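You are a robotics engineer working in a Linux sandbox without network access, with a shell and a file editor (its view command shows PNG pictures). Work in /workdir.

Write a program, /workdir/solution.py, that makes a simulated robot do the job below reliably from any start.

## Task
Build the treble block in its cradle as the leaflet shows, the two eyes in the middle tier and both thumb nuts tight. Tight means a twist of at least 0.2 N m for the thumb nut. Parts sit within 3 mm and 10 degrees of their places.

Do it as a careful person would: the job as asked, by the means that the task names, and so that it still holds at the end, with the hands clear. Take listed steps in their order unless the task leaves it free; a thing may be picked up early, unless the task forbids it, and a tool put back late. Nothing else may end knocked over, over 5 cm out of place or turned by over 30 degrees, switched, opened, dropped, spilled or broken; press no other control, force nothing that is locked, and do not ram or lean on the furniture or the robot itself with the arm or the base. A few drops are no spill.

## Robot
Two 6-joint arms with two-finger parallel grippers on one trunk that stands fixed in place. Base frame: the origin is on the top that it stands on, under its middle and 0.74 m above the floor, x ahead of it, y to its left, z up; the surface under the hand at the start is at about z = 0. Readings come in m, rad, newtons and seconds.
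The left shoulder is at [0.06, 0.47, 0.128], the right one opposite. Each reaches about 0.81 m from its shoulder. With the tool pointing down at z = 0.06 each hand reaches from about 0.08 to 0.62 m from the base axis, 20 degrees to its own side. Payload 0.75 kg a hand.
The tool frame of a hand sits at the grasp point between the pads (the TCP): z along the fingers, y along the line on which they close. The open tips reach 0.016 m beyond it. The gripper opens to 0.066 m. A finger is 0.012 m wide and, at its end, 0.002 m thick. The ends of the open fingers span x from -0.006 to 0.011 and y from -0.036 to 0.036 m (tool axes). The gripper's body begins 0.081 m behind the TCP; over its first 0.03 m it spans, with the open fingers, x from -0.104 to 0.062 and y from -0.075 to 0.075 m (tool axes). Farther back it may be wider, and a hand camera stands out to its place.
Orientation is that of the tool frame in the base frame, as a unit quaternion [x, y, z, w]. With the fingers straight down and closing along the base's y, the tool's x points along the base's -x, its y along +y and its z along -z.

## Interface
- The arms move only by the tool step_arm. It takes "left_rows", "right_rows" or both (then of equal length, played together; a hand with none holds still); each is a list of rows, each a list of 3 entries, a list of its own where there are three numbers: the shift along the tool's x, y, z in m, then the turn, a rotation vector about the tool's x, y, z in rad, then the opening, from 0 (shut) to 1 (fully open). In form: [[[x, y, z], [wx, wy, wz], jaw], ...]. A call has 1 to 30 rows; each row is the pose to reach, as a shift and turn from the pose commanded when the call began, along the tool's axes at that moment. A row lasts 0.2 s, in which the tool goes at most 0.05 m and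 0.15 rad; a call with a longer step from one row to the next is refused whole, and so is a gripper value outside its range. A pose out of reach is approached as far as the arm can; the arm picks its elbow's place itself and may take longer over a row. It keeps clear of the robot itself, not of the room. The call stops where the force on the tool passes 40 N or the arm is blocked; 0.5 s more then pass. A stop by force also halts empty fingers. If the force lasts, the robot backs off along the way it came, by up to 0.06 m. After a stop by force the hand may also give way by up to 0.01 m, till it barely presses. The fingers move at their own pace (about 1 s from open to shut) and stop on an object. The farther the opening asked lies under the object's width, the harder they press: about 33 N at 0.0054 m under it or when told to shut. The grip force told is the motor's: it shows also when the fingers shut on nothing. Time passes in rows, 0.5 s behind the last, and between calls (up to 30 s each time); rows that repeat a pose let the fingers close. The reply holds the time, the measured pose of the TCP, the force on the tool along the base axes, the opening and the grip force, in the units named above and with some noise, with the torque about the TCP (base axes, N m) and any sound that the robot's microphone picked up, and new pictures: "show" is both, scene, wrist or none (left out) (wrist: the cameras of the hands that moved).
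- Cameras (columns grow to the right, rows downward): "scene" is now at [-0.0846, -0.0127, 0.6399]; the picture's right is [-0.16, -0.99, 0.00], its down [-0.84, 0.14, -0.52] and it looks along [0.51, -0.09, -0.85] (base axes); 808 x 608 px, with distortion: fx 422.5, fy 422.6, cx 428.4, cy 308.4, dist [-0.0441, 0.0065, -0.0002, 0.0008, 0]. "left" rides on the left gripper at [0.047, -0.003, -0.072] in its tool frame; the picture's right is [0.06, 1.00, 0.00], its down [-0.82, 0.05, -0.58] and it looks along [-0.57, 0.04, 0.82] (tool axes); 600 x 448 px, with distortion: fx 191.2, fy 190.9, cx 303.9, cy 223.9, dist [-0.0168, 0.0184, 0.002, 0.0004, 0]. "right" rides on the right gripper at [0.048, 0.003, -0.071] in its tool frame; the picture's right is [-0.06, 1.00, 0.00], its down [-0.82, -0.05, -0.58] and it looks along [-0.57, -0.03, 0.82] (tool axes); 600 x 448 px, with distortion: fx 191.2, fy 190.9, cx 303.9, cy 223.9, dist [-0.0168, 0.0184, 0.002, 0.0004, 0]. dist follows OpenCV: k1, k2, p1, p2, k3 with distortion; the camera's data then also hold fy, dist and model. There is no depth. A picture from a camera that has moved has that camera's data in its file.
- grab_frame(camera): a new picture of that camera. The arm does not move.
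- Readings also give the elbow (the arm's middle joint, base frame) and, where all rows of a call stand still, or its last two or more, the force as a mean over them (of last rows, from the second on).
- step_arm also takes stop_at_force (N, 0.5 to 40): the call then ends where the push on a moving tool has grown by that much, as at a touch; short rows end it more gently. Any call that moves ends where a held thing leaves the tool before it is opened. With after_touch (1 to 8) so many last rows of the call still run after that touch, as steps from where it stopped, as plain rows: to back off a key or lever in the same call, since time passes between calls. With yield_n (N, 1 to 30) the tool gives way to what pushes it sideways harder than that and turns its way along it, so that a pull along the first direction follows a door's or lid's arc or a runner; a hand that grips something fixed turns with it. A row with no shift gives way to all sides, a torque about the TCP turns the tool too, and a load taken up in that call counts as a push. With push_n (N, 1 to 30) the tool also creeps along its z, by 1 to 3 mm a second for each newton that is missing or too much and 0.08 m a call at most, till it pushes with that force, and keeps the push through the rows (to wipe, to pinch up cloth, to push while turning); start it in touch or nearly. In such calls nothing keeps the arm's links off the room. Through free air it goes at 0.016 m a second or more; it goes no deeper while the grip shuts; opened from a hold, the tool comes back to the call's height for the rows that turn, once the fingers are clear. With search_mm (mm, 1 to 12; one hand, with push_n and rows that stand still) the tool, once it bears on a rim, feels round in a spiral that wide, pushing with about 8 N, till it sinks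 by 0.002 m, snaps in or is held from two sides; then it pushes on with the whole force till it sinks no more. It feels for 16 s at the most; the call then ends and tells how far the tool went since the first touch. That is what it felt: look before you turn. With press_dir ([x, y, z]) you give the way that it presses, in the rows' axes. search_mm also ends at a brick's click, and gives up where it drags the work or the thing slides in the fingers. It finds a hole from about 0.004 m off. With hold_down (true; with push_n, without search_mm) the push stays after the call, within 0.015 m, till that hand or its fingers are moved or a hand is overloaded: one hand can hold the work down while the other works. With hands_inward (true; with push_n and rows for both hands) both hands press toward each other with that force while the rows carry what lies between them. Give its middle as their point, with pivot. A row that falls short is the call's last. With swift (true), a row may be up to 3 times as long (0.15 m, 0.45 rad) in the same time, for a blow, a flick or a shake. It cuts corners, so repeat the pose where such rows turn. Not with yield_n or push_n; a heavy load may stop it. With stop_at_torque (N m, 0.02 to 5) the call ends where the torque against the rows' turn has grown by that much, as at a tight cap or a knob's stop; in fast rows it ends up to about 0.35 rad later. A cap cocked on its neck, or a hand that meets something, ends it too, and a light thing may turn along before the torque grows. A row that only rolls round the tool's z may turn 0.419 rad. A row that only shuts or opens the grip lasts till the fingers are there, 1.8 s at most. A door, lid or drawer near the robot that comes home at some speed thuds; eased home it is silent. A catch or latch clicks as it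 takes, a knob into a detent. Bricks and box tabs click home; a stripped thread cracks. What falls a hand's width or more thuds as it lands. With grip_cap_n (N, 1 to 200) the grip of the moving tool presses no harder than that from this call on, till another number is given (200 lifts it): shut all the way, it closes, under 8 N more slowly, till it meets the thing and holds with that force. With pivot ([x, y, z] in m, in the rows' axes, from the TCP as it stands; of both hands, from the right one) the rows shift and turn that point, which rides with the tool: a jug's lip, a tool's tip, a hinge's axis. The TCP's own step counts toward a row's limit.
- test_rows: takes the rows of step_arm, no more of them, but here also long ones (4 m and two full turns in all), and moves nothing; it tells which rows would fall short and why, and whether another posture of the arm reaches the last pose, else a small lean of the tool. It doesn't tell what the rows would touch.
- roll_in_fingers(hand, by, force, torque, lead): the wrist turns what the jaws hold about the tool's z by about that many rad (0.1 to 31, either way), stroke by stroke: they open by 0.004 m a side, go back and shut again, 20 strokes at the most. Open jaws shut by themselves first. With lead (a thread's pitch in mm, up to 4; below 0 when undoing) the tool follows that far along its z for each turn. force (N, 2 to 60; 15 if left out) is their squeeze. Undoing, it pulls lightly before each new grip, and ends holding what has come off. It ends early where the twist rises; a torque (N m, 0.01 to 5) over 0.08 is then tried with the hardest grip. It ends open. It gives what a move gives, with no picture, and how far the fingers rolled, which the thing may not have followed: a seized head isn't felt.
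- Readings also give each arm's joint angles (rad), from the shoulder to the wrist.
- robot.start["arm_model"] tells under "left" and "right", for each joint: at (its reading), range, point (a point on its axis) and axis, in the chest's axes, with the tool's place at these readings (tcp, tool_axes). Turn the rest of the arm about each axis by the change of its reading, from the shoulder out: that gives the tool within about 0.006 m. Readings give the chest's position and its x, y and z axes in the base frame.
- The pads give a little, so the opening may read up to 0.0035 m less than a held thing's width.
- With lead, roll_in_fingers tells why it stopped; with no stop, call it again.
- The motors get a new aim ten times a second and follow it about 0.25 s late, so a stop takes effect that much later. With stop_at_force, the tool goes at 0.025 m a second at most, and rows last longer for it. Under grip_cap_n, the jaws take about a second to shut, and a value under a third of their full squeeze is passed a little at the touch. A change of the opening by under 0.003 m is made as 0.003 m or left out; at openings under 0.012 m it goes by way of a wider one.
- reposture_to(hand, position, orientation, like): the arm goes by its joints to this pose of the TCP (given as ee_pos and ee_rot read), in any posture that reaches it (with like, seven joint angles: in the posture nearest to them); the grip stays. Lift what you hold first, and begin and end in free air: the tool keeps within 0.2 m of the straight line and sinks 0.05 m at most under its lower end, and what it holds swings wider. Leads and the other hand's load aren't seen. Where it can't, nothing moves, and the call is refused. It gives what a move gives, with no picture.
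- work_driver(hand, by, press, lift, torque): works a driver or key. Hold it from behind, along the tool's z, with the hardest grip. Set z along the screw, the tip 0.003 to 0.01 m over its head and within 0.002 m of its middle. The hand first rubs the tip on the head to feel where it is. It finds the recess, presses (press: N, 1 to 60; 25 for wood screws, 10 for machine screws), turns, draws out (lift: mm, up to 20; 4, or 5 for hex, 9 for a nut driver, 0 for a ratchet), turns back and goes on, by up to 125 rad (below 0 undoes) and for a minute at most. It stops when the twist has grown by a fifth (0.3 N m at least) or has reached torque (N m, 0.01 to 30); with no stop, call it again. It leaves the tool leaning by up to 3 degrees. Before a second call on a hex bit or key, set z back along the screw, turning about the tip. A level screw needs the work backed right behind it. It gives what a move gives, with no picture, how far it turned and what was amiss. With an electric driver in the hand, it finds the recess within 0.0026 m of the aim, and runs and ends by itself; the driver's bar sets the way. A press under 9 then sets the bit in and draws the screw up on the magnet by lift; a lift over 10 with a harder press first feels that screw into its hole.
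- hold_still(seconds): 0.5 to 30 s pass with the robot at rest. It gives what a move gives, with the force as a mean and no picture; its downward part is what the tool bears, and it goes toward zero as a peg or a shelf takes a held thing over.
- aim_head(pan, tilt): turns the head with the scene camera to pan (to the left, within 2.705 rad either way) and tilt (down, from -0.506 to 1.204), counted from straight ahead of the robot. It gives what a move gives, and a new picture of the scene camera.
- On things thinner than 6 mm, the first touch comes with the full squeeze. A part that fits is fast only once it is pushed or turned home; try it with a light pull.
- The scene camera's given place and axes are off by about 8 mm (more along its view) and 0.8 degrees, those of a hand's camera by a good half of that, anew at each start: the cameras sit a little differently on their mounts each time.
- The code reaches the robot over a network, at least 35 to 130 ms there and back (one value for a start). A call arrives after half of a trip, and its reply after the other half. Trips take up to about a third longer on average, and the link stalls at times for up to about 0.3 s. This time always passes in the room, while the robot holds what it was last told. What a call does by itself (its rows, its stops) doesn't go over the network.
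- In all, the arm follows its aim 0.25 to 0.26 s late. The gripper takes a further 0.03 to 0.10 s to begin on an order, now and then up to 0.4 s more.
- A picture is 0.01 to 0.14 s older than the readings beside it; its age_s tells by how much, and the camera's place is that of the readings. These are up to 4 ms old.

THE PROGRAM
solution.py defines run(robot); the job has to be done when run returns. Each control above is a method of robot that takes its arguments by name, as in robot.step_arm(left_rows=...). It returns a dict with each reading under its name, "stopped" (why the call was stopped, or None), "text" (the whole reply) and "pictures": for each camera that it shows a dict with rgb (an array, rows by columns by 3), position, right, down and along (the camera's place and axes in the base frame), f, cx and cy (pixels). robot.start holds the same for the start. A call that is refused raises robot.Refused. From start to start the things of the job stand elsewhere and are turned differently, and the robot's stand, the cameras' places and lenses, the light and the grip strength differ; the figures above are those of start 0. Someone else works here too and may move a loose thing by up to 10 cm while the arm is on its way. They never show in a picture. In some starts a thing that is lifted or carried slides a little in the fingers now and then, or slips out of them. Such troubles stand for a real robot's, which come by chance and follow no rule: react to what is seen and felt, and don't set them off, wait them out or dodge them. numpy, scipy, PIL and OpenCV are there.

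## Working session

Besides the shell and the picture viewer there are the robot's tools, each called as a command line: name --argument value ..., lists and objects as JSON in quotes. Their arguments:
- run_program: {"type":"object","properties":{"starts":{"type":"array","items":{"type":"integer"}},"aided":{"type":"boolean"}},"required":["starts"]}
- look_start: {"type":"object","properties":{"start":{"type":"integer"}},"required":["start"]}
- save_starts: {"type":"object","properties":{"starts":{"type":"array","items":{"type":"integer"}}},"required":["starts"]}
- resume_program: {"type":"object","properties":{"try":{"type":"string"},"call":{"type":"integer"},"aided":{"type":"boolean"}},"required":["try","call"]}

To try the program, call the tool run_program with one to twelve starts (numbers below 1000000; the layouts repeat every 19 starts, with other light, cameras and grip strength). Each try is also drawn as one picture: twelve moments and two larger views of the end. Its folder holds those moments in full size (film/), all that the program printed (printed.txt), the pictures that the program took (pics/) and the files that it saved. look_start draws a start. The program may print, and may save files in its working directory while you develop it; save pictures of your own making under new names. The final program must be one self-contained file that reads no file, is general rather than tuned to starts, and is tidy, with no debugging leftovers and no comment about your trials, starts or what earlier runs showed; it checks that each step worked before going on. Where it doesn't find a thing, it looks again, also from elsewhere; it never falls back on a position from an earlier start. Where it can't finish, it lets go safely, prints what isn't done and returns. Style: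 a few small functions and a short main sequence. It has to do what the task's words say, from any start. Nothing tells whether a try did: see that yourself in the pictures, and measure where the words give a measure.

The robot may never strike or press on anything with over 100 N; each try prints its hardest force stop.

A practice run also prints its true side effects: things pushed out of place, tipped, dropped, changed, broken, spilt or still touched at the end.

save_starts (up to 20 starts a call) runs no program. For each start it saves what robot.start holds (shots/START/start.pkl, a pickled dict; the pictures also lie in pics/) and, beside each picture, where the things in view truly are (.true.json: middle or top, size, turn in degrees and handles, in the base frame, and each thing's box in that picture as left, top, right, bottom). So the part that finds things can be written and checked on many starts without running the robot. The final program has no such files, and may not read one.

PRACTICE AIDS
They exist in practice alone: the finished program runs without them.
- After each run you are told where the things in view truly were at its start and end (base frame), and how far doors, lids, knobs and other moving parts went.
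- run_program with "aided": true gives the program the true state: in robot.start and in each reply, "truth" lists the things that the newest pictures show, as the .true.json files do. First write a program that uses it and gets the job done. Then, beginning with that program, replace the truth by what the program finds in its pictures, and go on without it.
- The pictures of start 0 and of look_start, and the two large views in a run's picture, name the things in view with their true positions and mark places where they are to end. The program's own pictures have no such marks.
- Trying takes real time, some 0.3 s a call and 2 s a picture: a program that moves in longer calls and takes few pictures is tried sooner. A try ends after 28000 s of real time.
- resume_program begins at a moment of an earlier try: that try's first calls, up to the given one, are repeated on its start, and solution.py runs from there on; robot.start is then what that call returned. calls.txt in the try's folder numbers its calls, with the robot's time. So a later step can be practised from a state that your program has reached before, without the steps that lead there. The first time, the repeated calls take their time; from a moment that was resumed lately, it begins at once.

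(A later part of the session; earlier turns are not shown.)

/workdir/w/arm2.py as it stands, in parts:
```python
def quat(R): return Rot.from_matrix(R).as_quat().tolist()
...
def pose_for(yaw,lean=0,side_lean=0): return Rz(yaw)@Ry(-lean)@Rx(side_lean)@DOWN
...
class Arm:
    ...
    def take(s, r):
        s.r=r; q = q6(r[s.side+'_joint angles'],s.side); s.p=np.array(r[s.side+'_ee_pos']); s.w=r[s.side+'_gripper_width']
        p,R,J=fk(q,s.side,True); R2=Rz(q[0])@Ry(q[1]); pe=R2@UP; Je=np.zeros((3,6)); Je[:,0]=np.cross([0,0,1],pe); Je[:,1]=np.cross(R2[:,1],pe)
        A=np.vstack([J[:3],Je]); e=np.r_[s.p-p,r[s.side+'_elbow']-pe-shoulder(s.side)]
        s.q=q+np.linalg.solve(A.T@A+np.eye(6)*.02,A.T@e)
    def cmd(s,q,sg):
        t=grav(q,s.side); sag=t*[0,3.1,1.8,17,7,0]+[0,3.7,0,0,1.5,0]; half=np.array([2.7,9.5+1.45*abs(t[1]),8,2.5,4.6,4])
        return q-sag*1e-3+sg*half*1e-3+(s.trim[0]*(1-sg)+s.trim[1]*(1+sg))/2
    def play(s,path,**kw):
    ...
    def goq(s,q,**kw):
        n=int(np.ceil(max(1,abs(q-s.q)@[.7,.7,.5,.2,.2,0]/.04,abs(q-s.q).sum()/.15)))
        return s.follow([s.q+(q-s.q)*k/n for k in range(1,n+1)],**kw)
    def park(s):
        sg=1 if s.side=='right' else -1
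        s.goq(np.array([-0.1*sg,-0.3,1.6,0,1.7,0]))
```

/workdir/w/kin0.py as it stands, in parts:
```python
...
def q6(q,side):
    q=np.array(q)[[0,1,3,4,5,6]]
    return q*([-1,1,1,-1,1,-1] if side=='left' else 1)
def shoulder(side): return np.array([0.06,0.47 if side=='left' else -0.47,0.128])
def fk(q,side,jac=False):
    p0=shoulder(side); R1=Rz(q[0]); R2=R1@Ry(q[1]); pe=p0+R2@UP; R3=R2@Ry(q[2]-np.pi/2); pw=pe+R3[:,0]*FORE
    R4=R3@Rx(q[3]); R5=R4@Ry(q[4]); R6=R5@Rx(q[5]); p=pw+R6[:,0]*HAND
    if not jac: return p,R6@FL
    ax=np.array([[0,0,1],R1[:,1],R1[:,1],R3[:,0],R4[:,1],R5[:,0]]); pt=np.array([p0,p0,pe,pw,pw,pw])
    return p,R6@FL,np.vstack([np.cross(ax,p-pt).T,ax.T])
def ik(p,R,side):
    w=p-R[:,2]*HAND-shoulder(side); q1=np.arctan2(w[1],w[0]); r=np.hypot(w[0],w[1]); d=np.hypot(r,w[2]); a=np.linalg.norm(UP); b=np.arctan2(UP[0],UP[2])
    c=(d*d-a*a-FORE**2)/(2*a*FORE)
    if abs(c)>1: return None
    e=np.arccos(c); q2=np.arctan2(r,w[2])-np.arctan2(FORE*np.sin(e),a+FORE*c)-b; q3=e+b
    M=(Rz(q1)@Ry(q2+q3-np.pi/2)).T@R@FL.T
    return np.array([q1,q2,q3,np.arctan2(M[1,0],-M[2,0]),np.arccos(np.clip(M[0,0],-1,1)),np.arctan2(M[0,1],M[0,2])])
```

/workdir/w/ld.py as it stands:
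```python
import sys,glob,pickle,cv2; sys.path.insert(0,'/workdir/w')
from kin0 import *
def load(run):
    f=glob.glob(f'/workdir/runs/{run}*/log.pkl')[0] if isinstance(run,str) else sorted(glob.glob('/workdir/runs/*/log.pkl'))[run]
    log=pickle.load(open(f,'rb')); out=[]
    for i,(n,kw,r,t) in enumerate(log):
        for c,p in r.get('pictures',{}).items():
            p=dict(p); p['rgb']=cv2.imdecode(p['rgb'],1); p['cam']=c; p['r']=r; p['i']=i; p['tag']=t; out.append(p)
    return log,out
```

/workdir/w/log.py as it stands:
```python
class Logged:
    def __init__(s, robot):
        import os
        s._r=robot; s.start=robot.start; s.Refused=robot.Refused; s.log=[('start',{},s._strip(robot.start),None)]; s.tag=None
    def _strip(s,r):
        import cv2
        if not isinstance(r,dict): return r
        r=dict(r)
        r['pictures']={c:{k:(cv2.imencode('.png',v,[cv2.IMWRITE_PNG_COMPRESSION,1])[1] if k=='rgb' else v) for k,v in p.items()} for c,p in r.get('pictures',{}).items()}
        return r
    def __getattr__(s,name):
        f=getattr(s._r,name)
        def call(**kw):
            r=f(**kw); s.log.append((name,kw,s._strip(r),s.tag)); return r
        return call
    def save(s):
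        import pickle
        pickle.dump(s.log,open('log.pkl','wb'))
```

```bash
cd /workdir; cat runs/013_start4/printed.txt | cut -c1-130
```

```text
redo 0 [0.01 0.06 0.6 ] [-0.   3.1 -3.1 -0.7  3.9  4.6]
redo 1 [1.41 0.66 0.4 ] [ 0.6 -2.6  4.5  2.1  1.1 -5.4]
redo 2 [-0.09  0.06  0.4 ] [ 1.6 -1.8  4.7 -5.9 -6.7  6.6]
redo 3 [-0.09 -0.74 -0.2 ] [ 1.1  1.8 -2.6 -0.9 -0.4  2.6]
redo 4 [-0.19 -0.54 -0.6 ] [ 1.1  1.8 -4.8 -2.9  3.4  2.6]
redo 5 [-0.29  0.16 -0.5 ] [ 1.  -1.1 -0.6 -5.6  0.7  6.6]
redo 6 [0.21 0.96 0.4 ] [-1.5 -2.2  4.4  3.2 -1.4 -9.4]
   down -0.006 [ 1.3  0.5 -0. ] [-0.4 -2.5  3.6  5.   0.9 -2.5]
   down -0.02 [ 1.1  0.2 -0.3] [ 0.1 -3.7  6.3  4.9 -5.6 -6.7]
   down -0.035 [0.1 0.7 0.2] [ 0.4 -1.3  2.1 -4.2 -0.2  3.1]
   down -0.06 [0.6 1.3 0.4] [-1.7 -1.6  4.5  4.1 -1.  -6.5]
   down -0.085 [-0.1  1.1  0.4] [-0.7 -0.4  2.6 -2.4 -1.4  1.5]
first [ 1.29 -0.56 -0.1 ] [ 1.2 -1.6  2.2  3.8 -0.8 -1. ]
nudge 0 [ 0.79 -0.06  0.  ] [ 2.5 -1.2  1.4  0.   0.   0. ] [ 2.1 -1.1  1.6 -2.4  0.1  0. ]
nudge 1 [ 0.19 -0.36 -0.9 ] [ 1.2 -1.2  1.8  0.   0.   0. ] [ 0.1  0.3 -2.8  1.9  1.9 -2. ]
nudge 2 [-0.51  1.14  1.9 ] [ 0.7 -1.2 -0.7  0.   0.   0. ] [-2.7  0.4  4.7  1.5 -2.  -2. ]
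nudge 3 [ 0.09  0.34 -0.5 ] [-2.1  1.8  2.6  0.   0.   0. ] [-0.5 -3.3  3.6  0.4 -2.5  2. ]
nudge 4 [-0.31 -0.16 -0.2 ] [-0.3 -1.8  1.3  0.   0.   0. ] [ 0.5  0.3 -0.7 -1.4 -1.3  0. ]
nudge 5 [-0.61  0.34  0.  ] [-0.3  0.5 -1.3  0.   0.   0. ] [-0.3  0.3 -0.3 -3.  -0.2  0. ]
   down -0.006 [-0.9 -0.3  0.1] [-1.4  2.1 -3.   1.  -0.1 -1.2]
   down -0.02 [-1.  -0.2  0.4] [-1.4  3.2 -4.3 -0.5  1.6 -1.9]
   down -0.035 [ 0.1 -0.3 -0. ] [-0.   2.1 -3.4  1.7  2.8 -4. ]
   down -0.06 [-0.8 -0.3 -1. ] [-1.1  0.6 -4.3  0.6  2.1 -2.3]
   down -0.085 [-0.2 -0.7  0.4] [-0.7  3.1 -3.5  3.4  0.3 -8.1]
redo 0 [-0.77  0.68  0.2 ] [-0.7  0.4 -0.1 -4.5 -0.1  0.3]
redo 1 [-0.07  0.28  0.1 ] [-1.4  0.4 -0.5  4.1  1.7  0.3]
redo 2 [ 0.03 -1.22 -0.5 ] [ 2.1  0.8 -2.5 -2.  -1.   4.3]
redo 3 [-0.27  0.88  0.  ] [-1.8 -1.9  1.9  0.8  0.7  0.3]
redo 4 [0.83 0.28 0.  ] [ 0.4 -2.3  2.7  1.3  0.7 -4.7]
redo 5 [-0.17  0.18  0.1 ] [ 0.3 -0.1  0.5 -2.6 -0.8  2.3]
redo 6 [-0.57  0.28  0.4 ] [-0.6  0.2  1.3 -1.5 -2.7  0.3]
   down -0.006 [-0.7 -0.3 -1.2] [ 0.2 -1.1 -1.1 -3.2 -2.5  1.7]
   down -0.02 [-0.1 -1.4 -0.2] [ 1.8  2.  -1.9  0.3 -4.2  4.2]
   down -0.035 [-0.3 -0.7 -0.6] [-0.5  0.  -1.5  3.4 -1.  -2.4]
   down -0.06 [ 0.2 -0.8  0.2] [ 1.   1.5 -1.5 -0.1 -0.6  3.1]
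   down -0.085 [-0.6 -1.5  0.1] [-0.2  4.1 -5.3  7.3 -0.5 -9.1]
first [ 0.21 -1.62  0.  ] [ 0.3  1.5 -0.3  7.4 -5.8 -5.1]
nudge 0 [-1.09  0.38  0.2 ] [ 2.3  3.1 -4.4  0.   0.   0. ] [-1.1  1.  -1.1 -3.1 -0.3  0. ]
nudge 1 [-0.59  0.18  0.3 ] [-2.   1.4 -1.4  0.   0.   0. ] [ 0.4  2.2 -2.2 -5.   0.3  5. ]
nudge 2 [ 0.31  1.18 -0.3 ] [-1.1  1.2 -0.8  0.   0.   0. ] [-0.5 -3.   1.9 -2.3  4.2  2. ]
nudge 3 [-0.59 -0.32 -0.7 ] [-1.  -3.6  4.3  0.   0.   0. ] [ 1.1  0.4 -3.  -4.9  1.1  3. ]
nudge 4 [-0.59  0.28 -0.4 ] [-0.4  0.4 -2.4  0.   0.   0. ] [-0.4  0.  -1.1 -2.9  0.2  0. ]
nudge 5 [0.11 0.98 2.2 ] [-1.2 -0.3 -0.6  0.   0.   0. ] [-2.   2.   2.2  1.6  2.7 -5. ]
   down -0.006 [0.3 0.2 0.4] [-0.2 -0.2  1.   1.7  0.9 -3.7]
   down -0.02 [0.3 0.2 0.4] [-0.4  1.2 -0.6  2.4  1.6 -3.6]
   down -0.035 [ 0.6 -0.4 -0.1] [ 1.2  1.7 -2.7  0.5  2.5  0.1]
   down -0.06 [ 0.3 -0.6  0.1] [-0.1  2.9 -3.3  4.7  0.9 -4.7]
   down -0.085 [1.1 1.1 0.9] [-0.3  0.2  1.6 -2.   3.1 -2.4]
redo 0 [ 0.19 -0.57  0.2 ] [ 1.9  4.  -6.4 -3.   6.4  2.9]
redo 1 [-0.91  0.03 -0.7 ] [-1.9 -0.9 -0.1  1.5 -2.8 -2.1]
redo 2 [0.39 1.13 0.6 ] [-0.8 -3.1  6.7  0.6 -2.9 -2.1]
redo 3 [ 0.09  0.63 -2.  ] [-0.7 -3.6 -0.6  0.7  2.9 -1.1]
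redo 4 [0.19 0.63 2.3 ] [-0.7  1.8  4.5  1.1 -2.7 -2.1]
redo 5 [ 0.19  0.83 -0.5 ] [-0.5 -3.4  3.7  0.1 -0.9 -4.1]
redo 6 [-1.01 -0.37  0.3 ] [-1.8  3.6 -4.8  1.9  1.5 -4.1]
   down -0.006 [0.2 0.2 0.4] [-0.  -1.2  3.5  0.5 -3.1 -1.2]
   down -0.02 [-0.2 -0.5 -0.2] [ 0.6 -0.5  0.5 -0.3 -3.   3.1]
   down -0.035 [-0.8  0.9  0.7] [-1.6  0.   2.3 -1.9 -2.  -0. ]
   down -0.06 [ 0.1 -1.6 -0.7] [ 2.2 -0.3 -0.6  0.3 -4.9  4.5]
   down -0.085 [-0.2  0.8  1.1] [-0.7 -1.   6.1 -0.2 -7.  -1.6]
first [ 0.76  0.07 -0.2 ] [ 1.5 -3.2  5.  -0.8 -4.7  3.4]
nudge 0 [0.06 0.37 0.1 ] [ 0.9 -1.8  2.1  0.   0.   0. ] [ 0.9  0.7 -2.5 -5.   4.8 -2. ]
nudge 1 [ 0.86 -0.03  0.7 ] [-0.4 -0.7  1.3  0.   0.   0. ] [ 1.3  0.8  0.5 -0.3  2.  -2. ]
nudge 2 [-0.64 -0.53 -1.  ] [ 1.2 -0.1  2.1  0.   0.   0. ] [-1.9 -0.6 -1.1  4.4 -1.9 -1. ]
nudge 3 [-0.34 -0.13  0.1 ] [-0.2  0.3 -3.2  0.   0.   0. ] [ 0.1 -0.8  2.   0.5 -4.  -4. ]
nudge 4 [-0.44  0.37  0.3 ] [-0.3  1.  -1.2  0.   0.   0. ] [ 0.1 -0.3  1.1 -3.8 -1.9  0. ]
nudge 5 [-0.24  0.07 -0.3 ] [-1.1  0.5  0.1  0.   0.   0. ] [-1.4  0.   0.1  3.8 -1.  -7. ]
   down -0.006 [0.9 0.4 1.9] [ 0.7  1.7  2.4 -0.6  1.6  0.4]
   down -0.02 [-0.6  0.3  1.5] [-0.9  3.6 -1.1 -0.6  0.6 -1.6]
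   down -0.035 [ 0.6 -0.4  0.6] [-0.5  2.7 -1.7  6.4  3.5 -7.6]
   down -0.06 [0.7 0.2 1.9] [ 0.5  2.4  2.4  1.8 -1.4 -2.9]
   down -0.085 [0.7 0.9 1.6] [-0.8  1.8  0.7  0.5  5.2 -3.9]
redo 0 [0.65 0.81 1.9 ] [ 0.5  2.7  0.  -1.9  5.4  2. ]
redo 1 [-0.95 -1.19 -0.2 ] [ 0.   3.  -3.9  0.3 -3.3 -0. ]
redo 2 [-1.05 -1.69 -0.5 ] [-0.3  3.5 -5.5  3.1 -3.4 -0. ]
redo 3 [-0.75 -0.39 -0.8 ] [-0.5 -1.2  0.9 -0.7 -5.6 -0. ]
redo 4 [0.75 1.11 0.4 ] [ 0.5 -2.8  5.  -2.1  0.3  3. ]
redo 5 [0.15 0.51 0.4 ] [-0.8 -0.9  2.4  1.  -0.1 -4. ]
redo 6 [ 0.45  0.11 -0.1 ] [-0.6 -0.8  0.8  3.2  1.2 -0. ]
   down -0.006 [ 0.5  0.  -0.7] [-0.3 -1.4  0.5  4.2  0.7 -5.1]
   down -0.02 [ 0.7  0.3 -0.5] [ 0.7 -0.8 -0.4  0.2  3.  -5.6]
   down -0.035 [-0.2  0.8 -0.1] [-0.8 -0.5  0.2 -1.1  1.7  1.9]
   down -0.06 [0.3 0.5 0. ] [-0.2 -0.6 -0.1  1.1  4.   0.6]
   down -0.085 [ 0.   0.  -0.7] [-0.1 -1.8  1.3  3.1 -1.5 -4.6]
first [-0.46  0.19  0.  ] [-1.6 -1.4  3.2  2.5 -4.3 -3.1]
nudge 0 [-0.46 -0.21  0.  ] [-0.9  0.3 -0.5  0.   0.   0. ] [ 0.7 -0.4  0.9 -2.3 -4.   3. ]
nudge 1 [ 0.14 -0.21  0.3 ] [-0.4  1.2 -1.8  0.   0.   0. ] [ 1.2  0.9 -1.1 -3.3  1.2  4. ]
nudge 2 [0.54 0.99 0.5 ] [ 0.4  0.8 -0.3  0.   0.   0. ] [ 0.1  0.2  0.2 -2.3  4.5  1. ]
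nudge 3 [ 0.84 -0.51 -1.  ] [-0.4 -2.2  4.6  0.   0.   0. ] [ 1.7 -1.  -1.8 -0.1  3.2 -3. ]
nudge 4 [0.84 0.39 0.7 ] [ 1.7 -2.   0.3  0.   0.   0. ] [ 0.5  0.9 -0.  -0.5  3.9  0. ]
nudge 5 [ 0.34 -0.01  0.3 ] [ 0.7 -1.   3.4  0.   0.   0. ] [ 0.9  1.5 -2.2 -1.2  3.8  2. ]
   down -0.006 [-0.2  0.2  0.3] [-0.3  2.3 -3.9 -2.7  4.8  2.5]
   down -0.02 [0.7 0.1 0.5] [ 0.2 -1.9  3.9  0.9 -1.2 -1.6]
   down -0.035 [ 0.4 -0.2  0. ] [ 0.6 -1.6  2.4 -0.2 -2.2 -0.2]
   down -0.06 [ 0.  -0.3  1.4] [ 0.8  3.3 -3.9 -6.8  5.1  8.6]
   down -0.085 [0.7 0.6 0.5] [-0.5 -1.4  2.1 -1.7  3.1 -1. ]
redo 0 [-1.33 -0.03 -0.4 ] [-1.7 -0.1 -0.3 -0.8 -3.8  0.4]
redo 1 [0.47 1.57 1.2 ] [-1.4 -0.   1.4  1.5  6.6  0.4]
redo 2 [ 0.87 -0.93 -0.1 ] [ 2.3  0.8 -1.2 -0.3 -0.1  3.4]
redo 3 [ 0.97  0.27 -0.7 ] [ 0.1 -1.  -1.   3.5  4.5 -4.6]
redo 4 [ 0.47 -0.23 -0.7 ] [ 1.2  0.2 -2.6 -0.7  3.6  2.4]
redo 5 [0.37 0.27 1.  ] [ 0.6  1.2  0.  -1.   3.   2.4]
redo 6 [-0.13  0.57  0.3 ] [-1.7 -0.1  0.3  3.1  1.5 -3.6]
   down -0.006 [-0.1 -0.1  0.2] [ 0.2  3.3 -5.  -0.7  5.5  0.3]
   down -0.02 [-0.9 -1.4 -0.6] [ 0.4  3.8 -7.6 -0.2  1.7  1.5]
   down -0.035 [-0.4 -0.2 -0.3] [-0.7  0.7 -1.9  0.8  0.6  0.1]
   down -0.06 [ 0.3  0.1 -0.2] [ 0.9  1.7 -3.6 -1.8  5.4  0.5]
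   down -0.085 [-0.3 -1.1  0.3] [ 1.2  3.5 -4.1 -0.8 -0.5  0.7]
first [-0.99 -0.29 -0.4 ] [-0.2  2.1 -3.7 -2.4 -1.   0.8]
nudge 0 [-0.39  0.21  0.  ] [-1.1  1.6 -3.4  0.   0.   0. ] [ 0.1  1.6 -3.4 -3.4  3.9  3. ]
nudge 1 [ 0.11 -0.09  0.3 ] [-0.8  0.2 -0.3  0.   0.   0. ] [ 0.2  0.1  0.8  0.2 -0.6  2. ]
nudge 2 [0.51 0.41 0.6 ] [0.3 0.5 0.  0.  0.  0. ] [ 0.2  0.6  0.2 -0.1  3.1  0. ]
nudge 3 [0.61 0.91 0.8 ] [ 0.2 -0.7  2.7  0.   0.   0. ] [ 0.5 -0.3  1.6 -2.8  3.9  0. ]
nudge 4 [-0.69  0.11 -0.1 ] [-0.2 -1.6  4.6  0.   0.   0. ] [ 0.2  1.7 -3.2 -3.3  2.   0. ]
nudge 5 [-0.09  0.31 -0.4 ] [-1.1  0.7 -1.4  0.   0.   0. ] [ 0.7 -1.   0.1 -3.9  0.7  3. ]
   down -0.006 [0.5 1.  0.3] [-0.7 -2.8  4.3 -0.5  1.2 -0.3]
   down -0.02 [ 0.2 -0.7  0.5] [-0.3  2.1 -2.3  2.6  1.8  1.2]
   down -0.035 [-0.1 -1.6 -0.5] [ 1.2 -1.8  1.9  0.4 -7.8  4.1]
   down -0.06 [0.6 0.  1. ] [-0.2 -0.9  3.9  1.6 -1.8  0.5]
   down -0.085 [ 0.6 -0.8  1. ] [-0.6  1.4 -0.   3.8  0.2 -1. ]
redo 0 [-0.13 -0.14  0.3 ] [ 1.   1.2 -0.3 -3.4 -0.8  3.8]
redo 1 [ 1.07  1.26 -2.1 ] [ 0.2 -7.8  6.   0.5  1.   0.8]
redo 2 [0.17 0.46 0.7 ] [-0.8  0.7  0.3  1.4  2.  -4.2]
redo 3 [ 0.27 -0.04  1.1 ] [-0.4  0.6  2.2  2.1 -1.6 -4.2]
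redo 4 [-0.23  0.56  0.7 ] [-1.2  0.3  1.3  0.9  0.4 -1.2]
redo 5 [0.17 0.26 0.5 ] [-0.   2.1 -3.   0.8  5.4 -3.2]
redo 6 [-0.73 -0.24 -0.9 ] [-1.2  0.6 -4.   1.   1.6 -1.2]
   down -0.006 [-0.7 -0.9 -0.6] [ 0.1  1.8 -3.9 -1.  -1.6  2.6]
   down -0.02 [0.9 0.6 0.6] [-0.1 -0.1  1.9  2.3  2.2  5.8]
   down -0.035 [ 0.3 -0.4  0.3] [ 1.7  1.3 -0.9 -1.4  0.5 -0.4]
   down -0.06 [ 0.3 -1.1 -0.3] [ 0.1 -0.1 -0.6  3.8 -2.4 -2. ]
   down -0.085 [ 0.5 -0.2  0.1] [ 1.  -1.2  2.8 -0.2 -2.3  5.9]
first [-0.45 -0.16 -1.2 ] [-0.3 -1.  -1.5 -0.1 -0.9  4.2]
nudge 0 [ 1.25 -0.66 -0.3 ] [-0.5 -0.8 -2.   0.   0.   0. ] [ 2.9 -0.9 -0.3 -1.9  2.   5. ]
nudge 1 [ 0.45 -1.66 -0.1 ] [ 2.4 -1.   0.8  0.   0.   0. ] [ 2.3  3.9 -6.3  0.1  0.2  0. ]
nudge 2 [-0.65 -0.06  0.1 ] [ 2.3  3.1 -5.3  0.   0.   0. ] [-0.5  1.4 -2.  -0.9 -0.1 -2. ]
nudge 3 [-0.65  0.14  2.7 ] [-0.8  1.4 -2.   0.   0.   0. ] [-0.9  1.7  5.7 -0.1 -7.1  0. ]
nudge 4 [ 0.35 -0.06  2.5 ] [-1.   5.2 -0.9  0.   0.   0. ] [ 0.6  4.3  0.3 -0.8  0.4  5. ]
nudge 5 [-0.05 -0.16  0.2 ] [0.5 3.6 1.  0.  0.  0. ] [ 0.8 -0.6  2.2 -1.4 -3.7  0. ]
   down -0.006 [0.2 0.4 0. ] [-0.2 -1.1  0.6 -0.6  2.7 -2.1]
   down -0.02 [-0.1  0.2  0. ] [-0.1  2.5 -5.1 -1.5  6.   1.9]
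   down -0.035 [ 0.  -0.3  0. ] [-0.1  2.4 -4.6  0.7  3.7  0.6]
   down -0.06 [1.1 0.6 0.4] [ 0.3 -1.2  2.1  1.   3.1 -1.3]
   down -0.085 [-0.2  0.8  0.3] [-0.3 -1.9  3.9 -3.2 -2.6  3.6]
```

```bash
cd /workdir; cat w/kin0.py w/log.py w/arm2.py > solution.py; cat >> solution.py <<'E'
def run(robot):
    robot=Logged(robot)
    try: main(robot)
    finally: robot.save()
def main(robot):
    rng=np.random.default_rng(1); out=[]
    A={s:Arm(robot,s) for s in ('left','right')}
    for a in A.values(): a.park()
    a=A['right']; q0=ik(np.r_[.39,-.04,0.15],pose_for(1.,.4),'right'); a.goq(q0); c=a.cmd(q0,np.zeros(6)); E=np.eye(6)
    def test(name,f,n=14,**kw):
        D=[];T=[]
        for k in range(n):
            q,p,t=a.q.copy(),a.p.copy(),a.r['t']; a.play(f(k),**kw); D.append(np.r_[a.q-q,a.p-p]*1000); T.append(a.r['t']-t)
        print('%-22s'%name,np.sqrt((np.array(D)[1:]**2).mean(0)).round(2),np.mean(T).round(2))
    test('still 1',lambda k:[c]); test('still 10',lambda k:[c]*10)
    for amp in (.001,.004,.012):
        test(f'sh {amp} 1row',lambda k:[c+E[1]*amp*(-1)**k])
        test(f'sh {amp} 1row+3',lambda k:[c+E[1]*amp*(-1)**k]*4)
        test(f'sh {amp} 8rows',lambda k:[c+E[1]*amp*(-1)**k*f for f in np.linspace(-1,1,9)[1:]])
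    test('sh .012 stopf',lambda k:[c+E[1]*.012*(-1)**k],stop_at_force=30)
    test('roll .002',lambda k:[c+E[5]*.002*(-1)**k])
    test('roll .1',lambda k:[c+E[5]*.1,c,c])
    test('still 10',lambda k:[c]*10)
    print(a.r['text'])
E
```

```text
(no output)
```

run_program --starts '[4]'

```text
start 4: the program ran to its end; ended at 334 s after 217 calls; force stops 0; side effects: none; picture: runs/014_start4/film.png
truly, at the start (base frame, m): bolted cheek middle [0.453, 0.21, 0.054], turned 56.0 degrees; wooden spacer middle [0.219, 0.405, 0.009], turned 115.0 degrees; wooden spacer middle [0.235, -0.009, 0.009], turned 28.0 degrees; sheave bush middle [0.111, 0.096, 0.008], turned 167.0 degrees; block sheave middle [0.303, 0.24, 0.008], turned 20.0 degrees; block partition middle [0.198, 0.13, 0.005], turned -67.0 degrees; large eye spacer middle [0.486, 0.346, 0.009], turned 142.0 degrees; small eye spacer middle [0.504, 0.462, 0.009], turned -20.0 degrees; sheave bush middle [0.491, 0.104, 0.008], turned 79.0 degrees; block sheave middle [0.378, -0.187, 0.008], turned -102.0 degrees; block partition middle [0.172, -0.271, 0.005], turned -127.0 degrees; wooden spacer middle [0.367, 0.486, 0.009], turned 50.0 degrees; wooden spacer middle [0.109, 0.276, 0.009], turned 144.0 degrees; sheave bush middle [0.444, -0.163, 0.008], turned 140.0 degrees; block sheave middle [0.373, -0.078, 0.008], turned -128.0 degrees; strapped cheek middle [0.333, 0.367, 0.007], turned 6.0 degrees
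truly, at the end (base frame, m): bolted cheek middle [0.453, 0.21, 0.054], turned 56.0 degrees; wooden spacer middle [0.219, 0.405, 0.009], turned 115.0 degrees; wooden spacer middle [0.235, -0.009, 0.009], turned 28.0 degrees; sheave bush middle [0.111, 0.096, 0.008], turned 167.0 degrees; block sheave middle [0.303, 0.24, 0.008], turned 20.0 degrees; block partition middle [0.198, 0.13, 0.005], turned -67.0 degrees; large eye spacer middle [0.486, 0.346, 0.009], turned 142.0 degrees; small eye spacer middle [0.504, 0.462, 0.009], turned -20.0 degrees; sheave bush middle [0.491, 0.104, 0.008], turned 79.0 degrees; block sheave middle [0.378, -0.187, 0.008], turned -102.0 degrees; block partition middle [0.172, -0.271, 0.005], turned -127.0 degrees; wooden spacer middle [0.367, 0.486, 0.009], turned 50.0 degrees; wooden spacer middle [0.109, 0.276, 0.009], turned 144.0 degrees; sheave bush middle [0.444, -0.163, 0.008], turned 140.0 degrees; block sheave middle [0.373, -0.078, 0.008], turned -128.0 degrees; strapped cheek middle [0.333, 0.367, 0.007], turned 6.0 degrees
still 1                [0.25 0.2  0.32 0.63 0.43 0.   0.03 0.1  0.04] 0.76
still 10               [0.18 0.47 0.49 0.3  0.37 0.   0.06 0.08 0.14] 2.56
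sh 0.001 1row          [0.03 0.12 0.13 0.03 0.14 0.   0.04 0.03 0.08] 0.76
sh 0.001 1row+3        [0.09 0.09 0.44 0.24 0.62 0.   0.05 0.06 0.1 ] 1.36
sh 0.001 8rows         [0.05 0.07 0.2  0.04 0.17 0.   0.04 0.04 0.07] 2.17
sh 0.004 1row          [0.53 0.55 0.78 0.96 3.44 0.   0.52 0.52 0.32] 0.76
sh 0.004 1row+3        [0.14 0.27 0.45 0.11 7.25 0.   0.87 1.01 0.39] 1.36
sh 0.004 8rows         [0.06 0.23 0.35 0.08 4.56 0.   0.59 0.67 0.34] 2.16
sh 0.012 1row          [0.25 0.16 0.57 2.13 2.38 0.78 0.31 0.37 0.08] 0.78
sh 0.012 1row+3        [0.33 0.1  0.54 2.2  2.88 0.55 0.39 0.44 0.11] 1.36
sh 0.012 8rows         [0.53 0.59 1.31 1.37 3.54 0.28 0.41 0.38 0.18] 2.16
sh .012 stopf          [0.46 0.45 0.71 2.65 2.37 1.66 0.26 0.48 0.13] 1.08
roll .002              [0.17 0.42 0.6  0.38 0.53 0.55 0.04 0.06 0.11] 0.78
roll .1                [0.3  0.25 0.53 2.33 3.3  5.17 0.41 0.59 0.21] 1.16
still 10               [0.2  0.43 0.63 0.53 0.71 0.   0.03 0.03 0.04] 2.56
t: 333.9
left_ee_pos: [0.344, 0.4987, 0.3162]
left_ee_rot: [-0.049, 0.996, 0.002, 0.075]
left_contact_force: [-0.5, -0.1, -0.3]
left_mean force: [0.12, 0.03, -0.06]
left_wrist_torque: [0.0, 0.01, 0.0]
left_gripper_width: 0.066
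left_grasp_force: 0.1
left_joint angles: [-0.103, -0.304, 0.0, 1.599, 0.005, 1.698, -0.005]
left_elbow: [0.027, 0.4671, 0.4319]
right_ee_pos: [0.3879, -0.0399, 0.1529]
right_ee_rot: [-0.468, 0.86, 0.097, 0.178]
right_contact_force: [-0.4, -0.7, -1.1]
right_mean force: [0.0, 0.2, 0.07]
right_wrist_torque: [0.01, 0.03, 0.01]
right_gripper_width: 0.066
right_grasp_force: 0.0
right_joint angles: [0.906, 0.377, 0.0, 1.358, 0.042, 1.002, -0.106]
right_elbow: [0.1618, -0.34, 0.3851]
right joints allow a turn about the tool's z of: [3.142, -2.967]
chest position: [-0.0001, -0.0, 0.128]
chest axes: [[1.0, 0.0, 0.0], [0.0, 1.0, 0.0], [0.0, 0.0, 1.0]]
head pan, tilt: [0.042, 0.948]
```

```bash
cd /workdir; cat > w/t12.py <<'E'
from ba1 import *
log=pickle.load(open(glob.glob('/workdir/runs/014*/log.pkl')[0],'rb'))
L=[l for l in log if l[0]=='step_arm' and l[3][0]=='right']
q0=q6(L[3][2]['right_joint angles'],'right'); p0=np.array(L[3][2]['right_ee_pos'])
np.set_printoptions(precision=1)
for i,(n,kw,r,t) in enumerate(L[2:]):
    if 70<=i<200 and i%14<8: print(i,len(kw['right_rows']),(q6(r['right_joint angles'],'right')-q0)*1000,(r['right_ee_pos']-p0)*1000,'row',np.array(kw['right_rows'][-1][0])*1000,np.array(kw['right_rows'][-1][1])*1000)
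print(L[80][2]['text'])
E
python3 w/t12.py
```

```text
70 8 [ 0. -7.  0. -3. -2.  0.] [ 0.  -0.6  3.6] row [ 0.4 -0.   1. ] [-0.2  2.   0.1]
71 8 [ 0. -7.  0. -3. -2.  0.] [ 0.  -0.6  3.6] row [-0.4  0.  -1. ] [ 0.2 -2.  -0.1]
72 1 [ 0. -7.  0. -3. -5.  0.] [0.5 0.  3.7] row [ 1.  -0.   2.5] [-0.4  5.   0.2]
73 1 [ 0. -7.  2. -3. -2.  0.] [ 0.  -0.5  3.3] row [-1.5  0.  -4.1] [ 0.7 -8.  -0.3]
74 1 [ 0. -7.  2. -3. -5.  0.] [0.6 0.  3.6] row [ 1.6 -0.   4.1] [-0.7  8.   0.3]
75 1 [ 0. -7.  2. -3. -2.  0.] [-0.2 -0.6  3.2] row [-1.5  0.  -4.1] [ 0.7 -8.  -0.3]
76 1 [ 0. -7.  2. -3. -4.  0.] [ 0.1 -0.4  3.3] row [ 1.6 -0.   4.1] [-0.7  8.   0.3]
77 1 [ 0. -7.  2. -3.  0.  0.] [-0.4 -0.8  3. ] row [-1.5  0.  -4.1] [ 0.7 -8.  -0.3]
84 1 [ 0. -7.  3. -3. -5.  0.] [ 0.1 -0.2  3.1] row [ 1.6 -0.   4.1] [-0.7  8.   0.3]
85 1 [ 0. -7.  3. -3. -2.  0.] [-0.5 -0.9  2.7] row [-1.5  0.  -4.1] [ 0.7 -8.  -0.3]
86 4 [ 0. -7.  3. -3. -7.  0.] [ 0.1 -0.3  2.9] row [ 1.6 -0.   4.1] [-0.7  8.   0.3]
87 4 [ 0. -7.  3. -3. -2.  0.] [-0.5 -1.   2.5] row [-1.5  0.  -4.1] [ 0.7 -8.  -0.3]
88 4 [ 0. -7.  5. -3. -7.  0.] [ 0.2 -0.2  2.7] row [ 1.6 -0.   4.1] [-0.7  8.   0.3]
89 4 [ 0. -7.  5. -3.  2.  0.] [-1.2 -1.6  2.4] row [-1.5  0.  -4.1] [ 0.7 -8.  -0.3]
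90 4 [ 0. -7.  5. -3. -7.  0.] [-0.2 -0.3  3. ] row [ 1.6 -0.   4.1] [-0.7  8.   0.3]
91 4 [ 0. -7.  5. -3. -2.  0.] [-0.7 -1.   2.4] row [-1.5  0.  -4.1] [ 0.7 -8.  -0.3]
98 4 [ 0. -9.  7. -3. -7.  0.] [-0.3 -0.7  2.4] row [ 1.6 -0.   4.1] [-0.7  8.   0.3]
99 4 [ 0. -9.  7. -3.  0.  0.] [-1.2 -1.8  1.9] row [-1.5  0.  -4.1] [ 0.7 -8.  -0.3]
100 8 [ 0. -9.  7. -3. -7.  0.] [-0.2 -0.6  2.4] row [ 1.6 -0.   4.1] [-0.7  8.   0.3]
101 8 [ 0. -9.  7. -3. -4.  0.] [-0.8 -1.4  2.2] row [-1.5  0.  -4.1] [ 0.7 -8.  -0.3]
102 8 [ 0. -9.  7. -3. -7.  0.] [-0.3 -0.9  2.5] row [ 1.6 -0.   4.1] [-0.7  8.   0.3]
103 8 [ 0. -9.  7. -3. -4.  0.] [-0.9 -1.5  2.2] row [-1.5  0.  -4.1] [ 0.7 -8.  -0.3]
104 8 [ 0. -9.  7. -3. -7.  0.] [-0.3 -0.9  2.5] row [ 1.6 -0.   4.1] [-0.7  8.   0.3]
105 8 [ 0. -9.  7. -3. -4.  0.] [-0.8 -1.5  2.2] row [-1.5  0.  -4.1] [ 0.7 -8.  -0.3]
112 8 [  0. -10.   9.  -3.  -9.   0.] [-0.3 -1.1  2.3] row [ 1.6 -0.   4.1] [-0.7  8.   0.3]
113 8 [  0. -10.   9.  -3.  -4.   0.] [-0.8 -1.7  2. ] row [-1.5  0.  -4.1] [ 0.7 -8.  -0.3]
114 1 [  0. -10.   9.   2.  -5.   0.] [-1.1 -1.1  2.1] row [ 3.2 -0.   8.1] [-1.4 15.9  0.6]
115 1 [  0. -10.   9.   0.  -5.   0.] [-1.1 -1.1  2.1] row [ -4.5   0.1 -12.3] [  2.1 -23.9  -0.9]
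116 1 [  0. -10.   9.   0.  -5.   0.] [-1.1 -1.4  2. ] row [ 4.8 -0.  12.2] [-2.1 23.9  0.9]
117 1 [  0. -10.   9.  -2.  -5.   0.] [-1.  -1.5  2.1] row [ -4.5   0.1 -12.3] [  2.1 -23.9  -0.9]
118 1 [  0. -10.   9.   2.  -7.  -2.] [-1.1 -1.1  2.1] row [ 4.8 -0.  12.2] [-2.1 23.9  0.9]
119 1 [  0. -10.   9.  -3.  -7.   0.] [-0.5 -1.4  2.2] row [ -4.5   0.1 -12.3] [  2.1 -23.9  -0.9]
126 1 [  0. -10.  10.  -2.  -7.   0.] [-0.8 -1.5  1.8] row [ 4.8 -0.  12.2] [-2.1 23.9  0.9]
127 1 [  0. -10.   9.  -3.  -5.   0.] [-0.7 -1.5  1.9] row [ -4.5   0.1 -12.3] [  2.1 -23.9  -0.9]
128 4 [  0. -10.  10.  -2.  -9.   0.] [-0.6 -1.3  1.9] row [ 4.8 -0.  12.2] [-2.1 23.9  0.9]
129 4 [  0. -10.   9.  -3.  -4.   0.] [-1.1 -2.   2. ] row [ -4.5   0.1 -12.3] [  2.1 -23.9  -0.9]
130 4 [  0. -10.  10.   2.  -5.   0.] [-1.5 -1.3  2. ] row [ 4.8 -0.  12.2] [-2.1 23.9  0.9]
131 4 [  0. -10.   9.   0.  -4.   0.] [-1.5 -1.5  2.2] row [ -4.5   0.1 -12.3] [  2.1 -23.9  -0.9]
132 4 [  0. -10.   9.   0.  -5.   0.] [-1.3 -1.5  2.2] row [ 4.8 -0.  12.2] [-2.1 23.9  0.9]
133 4 [  0. -10.   9.  -3.  -4.   0.] [-1.1 -1.6  2.4] row [ -4.5   0.1 -12.3] [  2.1 -23.9  -0.9]
140 4 [  2. -10.  10.  -3.  -7.   2.] [-1.  -1.   2.4] row [ 4.8 -0.  12.2] [-2.1 23.9  0.9]
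141 4 [  2. -10.   9.   0.  -4.   2.] [-2.  -0.8  2.2] row [ -4.5   0.1 -12.3] [  2.1 -23.9  -0.9]
142 8 [  2. -10.  10.  -2.  -9.   2.] [-1.2 -1.   2.1] row [ 4.8 -0.  12.2] [-2.1 23.9  0.9]
143 8 [  2. -10.  10.  -3.  -5.   2.] [-1.5 -1.5  2. ] row [ -4.5   0.1 -12.3] [  2.1 -23.9  -0.9]
144 8 [  2. -10.  10.  -2.  -7.   2.] [-1.4 -1.   2.1] row [ 4.8 -0.  12.2] [-2.1 23.9  0.9]
145 8 [  2. -10.  10.  -5.  -5.   2.] [-1.4 -1.4  2.1] row [ -4.5   0.1 -12.3] [  2.1 -23.9  -0.9]
146 8 [  2. -10.  12.  -3.  -9.   2.] [-1.3 -1.   1.8] row [ 4.8 -0.  12.2] [-2.1 23.9  0.9]
147 8 [  2. -10.  10.  -3.  -4.   3.] [-2.4 -1.6  1.7] row [ -4.5   0.1 -12.3] [  2.1 -23.9  -0.9]
154 8 [  2. -12.  14.  -2. -11.   3.] [-1.8 -1.1  1.9] row [ 4.8 -0.  12.2] [-2.1 23.9  0.9]
155 8 [  2. -12.  12.  -3.  -5.   3.] [-2.1 -1.6  1.9] row [ -4.5   0.1 -12.3] [  2.1 -23.9  -0.9]
156 1 [  2. -12.  12.  -3.  -7.   3.] [-2.  -1.4  2. ] row [ 4.8 -0.  12.2] [-2.1 23.9  0.9]
157 1 [  2. -12.  12.  -5.  -5.   3.] [-2.1 -1.4  2.1] row [ -4.5   0.1 -12.3] [  2.1 -23.9  -0.9]
158 1 [  2. -12.  12.  -2.  -9.   3.] [-1.9 -0.9  2.3] row [ 4.8 -0.  12.2] [-2.1 23.9  0.9]
159 1 [  2. -12.  12.  -3.  -9.   3.] [-2.  -1.1  2.2] row [ -4.5   0.1 -12.3] [  2.1 -23.9  -0.9]
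160 1 [  2. -12.  12.  -3. -12.   3.] [-1.4 -0.4  2.2] row [ 4.8 -0.  12.2] [-2.1 23.9  0.9]
161 1 [  4. -12.  12.  -7.  -9.   5.] [-1.8 -1.3  1.9] row [ -4.5   0.1 -12.3] [  2.1 -23.9  -0.9]
168 1 [  4. -12.  12.   0.  -7.   3.] [-2.7 -0.7  2. ] row [ 4.8 -0.  12.2] [-2.1 23.9  0.9]
169 1 [  4. -12.  12.  -2.  -5.   5.] [-2.7 -0.9  2. ] row [ -4.5   0.1 -12.3] [  2.1 -23.9  -0.9]
170 1 [  4. -12.  12.   0.  -9.   3.] [-2.6 -0.3  2.3] row [ 2.4 -0.   6.1] [-1.1 11.9  2.5]
171 1 [  4. -12.  12.   0.  -9.   3.] [-2.5 -0.3  2.3] row [0. 0. 0.] [-0.  0. -4.]
172 1 [  4. -12.  12.   0.  -9.   3.] [-2.5 -0.3  2.4] row [0. 0. 0.] [ 0. -0.  4.]
173 1 [  4. -12.  12.   0.  -7.   3.] [-2.5 -0.3  2.5] row [0. 0. 0.] [-0.  0. -4.]
174 1 [  4. -12.  10.   0.  -7.   5.] [-2.5 -0.4  2.8] row [0. 0. 0.] [ 0. -0.  4.]
175 1 [  4. -12.  10.   0.  -7.   5.] [-2.5 -0.3  2.8] row [0. 0. 0.] [-0.  0. -4.]
182 1 [  4. -12.  10.   0.  -7.   5.] [-2.5 -0.5  2.8] row [0. 0. 0.] [ 0. -0.  4.]
183 1 [  4. -12.  10.   0.  -7.   5.] [-2.6 -0.5  2.7] row [0. 0. 0.] [-0.  0. -4.]
184 3 [  4. -12.  10.  -2.  -7.   7.] [-2.3 -0.7  2.7] row [0. 0. 0.] [ 0. -0.  2.]
185 3 [  4. -12.  12.  -2.  -7.  10.] [-2.4 -0.6  2.7] row [0. 0. 0.] [0. 0. 0.]
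186 3 [  4. -12.  10.   0.  -7.   2.] [-2.5 -0.4  2.7] row [0. 0. 0.] [0. 0. 0.]
187 3 [  4. -12.  12.  -3. -11.  12.] [-1.9 -0.1  2.9] row [0. 0. 0.] [0. 0. 0.]
188 3 [  4. -12.  12.  -7. -11.  12.] [-2.  -0.5  2.5] row [0. 0. 0.] [0. 0. 0.]
189 3 [  4. -12.  12.  -5.  -5.  10.] [-2.7 -1.   2.1] row [0. 0. 0.] [0. 0. 0.]
196 3 [  4. -12.  12.  -2.  -7.   3.] [-2.7 -0.4  2. ] row [0. 0. 0.] [0. 0. 0.]
197 3 [  4. -12.  12.  -3.  -5.   9.] [-2.6 -1.   1.8] row [0. 0. 0.] [0. 0. 0.]
198 10 [  4. -12.  12.  -3.  -5.   9.] [-2.5 -1.1  1.8] row [0. 0. 0.] [0. 0. 0.]
199 10 [  4. -12.  14.  -5.  -5.   9.] [-2.6 -1.1  1.8] row [0. 0. 0.] [0. 0. 0.]
t: 140.7
left_ee_pos: [0.344, 0.4987, 0.3162]
left_ee_rot: [-0.049, 0.996, 0.002, 0.075]
left_contact_force: [0.8, -0.5, -0.4]
left_wrist_torque: [-0.02, -0.02, 0.0]
left_gripper_width: 0.066
left_grasp_force: 0.1
left_joint angles: [-0.103, -0.304, 0.0, 1.599, 0.005, 1.698, -0.003]
left_elbow: [0.027, 0.4671, 0.4319]
right_ee_pos: [0.3906, -0.0392, 0.1542]
right_ee_rot: [-0.47, 0.859, 0.097, 0.18]
right_contact_force: [6.2, 6.8, 5.1]
right_wrist_torque: [-0.33, 0.26, -0.01]
right_gripper_width: 0.066
right_grasp_force: 0.1
right_joint angles: [0.902, 0.382, 0.0, 1.346, 0.044, 1.004, -0.115]
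right_elbow: [0.164, -0.3391, 0.3839]
right joints allow a turn about the tool's z of: [3.142, -2.793]
chest position: [-0.0001, -0.0, 0.128]
chest axes: [[1.0, 0.0, 0.0], [0.0, 1.0, 0.0], [0.0, 0.0, 1.0]]
head pan, tilt: [0.042, 0.948]
```

```bash
cd /workdir
cat w/kin0.py w/log.py w/arm2.py > solution.py; cat >> solution.py <<'E'
def run(robot):
    robot=Logged(robot)
    try: main(robot)
    finally: robot.save()
def main(robot):
    rng=np.random.default_rng(1); out=[]
    A={s:Arm(robot,s) for s in ('left','right')}
    for a in A.values(): a.park()
    a=A['right']; Z=np.array([0,0,1.]); S={}
    def rec(k,e): S.setdefault(k,[]).append(e)
    for trial in range(6):
        R=pose_for(rng.uniform(.5,1.5),rng.uniform(.25,.5)); p=np.r_[.39,-.04,0.14]+rng.normal(size=3)*[.003,.02,0]
        Q=lambda dz:ik(p+Z*dz,R,'right'); a.goq(Q(.03))
        sgn=np.where(Q(0)>Q(.02),1,-1); pc,Rc=fk(a.cmd(Q(0),sgn),'right'); C=lambda d:ik(pc+d,Rc,'right')
        tang=np.cross(Z,p-shoulder('right')); tang/=np.linalg.norm(tang)
        for name,prof,side in (('fast',(.5,0,0),0),('slow',(.6,.35,.2,.1,.05,.02,0,0),0),('slant',(.6,.35,.2,.1,.05,.02,0,0),.15)):
            E=[];F=[]
            for k in range(5):
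                top=(Z+tang*side)*.035; a.play([C(top)]*2+[C(top*f) for f in prof]); E.append((a.p-p)*1000); p0=a.p.copy()
                a.play([C(-Z*d) for d in (.002,.004,.006,.006)]); F.append((a.p-p0+Z*.006)*1000)
            rec(name,np.std(E,0,ddof=1)); rec(name+' then 6 down',np.sqrt(np.mean(np.square(F),0)))
        E=[]; T=[]
        def exact(q):
            pp,RR=fk(q,'right'); t=a.r['t']; a.take(robot.reposture_to(hand='right',position=pp.tolist(),orientation=quat(RR),like=np.insert(q,2,0).tolist())); a.qc=q.copy(); T.append(a.r['t']-t)
        for k in range(4):
            exact(C(0*Z)-sgn*[.01,.06,.03,.015,.02,.015]); exact(C(0*Z)); E.append((a.p-p)*1000)
        rec('exact',np.std(E,0,ddof=1)); print(np.mean(E,0),np.mean(T))
        a.goq(Q(.03))
    for k,v in S.items(): print(k,np.sqrt(np.mean(np.square(v),0)).round(2))
E
```

```text
(no output)
```

run_program --starts '[4]'

```text
start 4: the program ran to its end; ended at 416 s after 246 calls; force stops 0; side effects: none; picture: runs/015_start4/film.png
truly, at the start (base frame, m): bolted cheek middle [0.453, 0.21, 0.054], turned 56.0 degrees; wooden spacer middle [0.219, 0.405, 0.009], turned 115.0 degrees; wooden spacer middle [0.235, -0.009, 0.009], turned 28.0 degrees; sheave bush middle [0.111, 0.096, 0.008], turned 167.0 degrees; block sheave middle [0.303, 0.24, 0.008], turned 20.0 degrees; block partition middle [0.198, 0.13, 0.005], turned -67.0 degrees; large eye spacer middle [0.486, 0.346, 0.009], turned 142.0 degrees; small eye spacer middle [0.504, 0.462, 0.009], turned -20.0 degrees; sheave bush middle [0.491, 0.104, 0.008], turned 79.0 degrees; block sheave middle [0.378, -0.187, 0.008], turned -102.0 degrees; block partition middle [0.172, -0.271, 0.005], turned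 -127.0 degrees; wooden spacer middle [0.367, 0.486, 0.009], turned 50.0 degrees; wooden spacer middle [0.109, 0.276, 0.009], turned 144.0 degrees; sheave bush middle [0.444, -0.163, 0.008], turned 140.0 degrees; block sheave middle [0.373, -0.078, 0.008], turned -128.0 degrees; strapped cheek middle [0.333, 0.367, 0.007], turned 6.0 degrees
truly, at the end (base frame, m): bolted cheek middle [0.453, 0.21, 0.054], turned 56.0 degrees; wooden spacer middle [0.219, 0.405, 0.009], turned 115.0 degrees; wooden spacer middle [0.235, -0.009, 0.009], turned 28.0 degrees; sheave bush middle [0.111, 0.096, 0.008], turned 167.0 degrees; block sheave middle [0.303, 0.24, 0.008], turned 20.0 degrees; block partition middle [0.198, 0.13, 0.005], turned -67.0 degrees; large eye spacer middle [0.486, 0.346, 0.009], turned 142.0 degrees; small eye spacer middle [0.504, 0.462, 0.009], turned -20.0 degrees; sheave bush middle [0.491, 0.104, 0.008], turned 79.0 degrees; block sheave middle [0.378, -0.187, 0.008], turned -102.0 degrees; block partition middle [0.172, -0.271, 0.005], turned -127.0 degrees; wooden spacer middle [0.367, 0.486, 0.009], turned 50.0 degrees; wooden spacer middle [0.109, 0.276, 0.009], turned 144.0 degrees; sheave bush middle [0.444, -0.163, 0.008], turned 140.0 degrees; block sheave middle [0.373, -0.078, 0.008], turned -128.0 degrees; strapped cheek middle [0.333, 0.367, 0.007], turned 6.0 degrees
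[1.0337 0.6381 1.625 ] 0.8249999999999993
[0.4566 0.4836 1.675 ] 0.8375000000000021
[0.6594 0.5582 1.55  ] 0.8250000000000028
[0.4774 0.5882 1.475 ] 0.8375000000000057
[0.4678 0.6655 1.375 ] 0.8375000000000057
[0.3916 0.7021 1.7   ] 0.8374999999999986
fast [0.43 0.35 1.47]
fast then 6 down [0.34 0.4  1.68]
slow [0.2  0.2  0.63]
slow then 6 down [0.34 0.31 2.18]
slant [0.26 0.19 0.52]
slant then 6 down [0.25 0.35 2.15]
exact [0.29 0.31 0.24]
```

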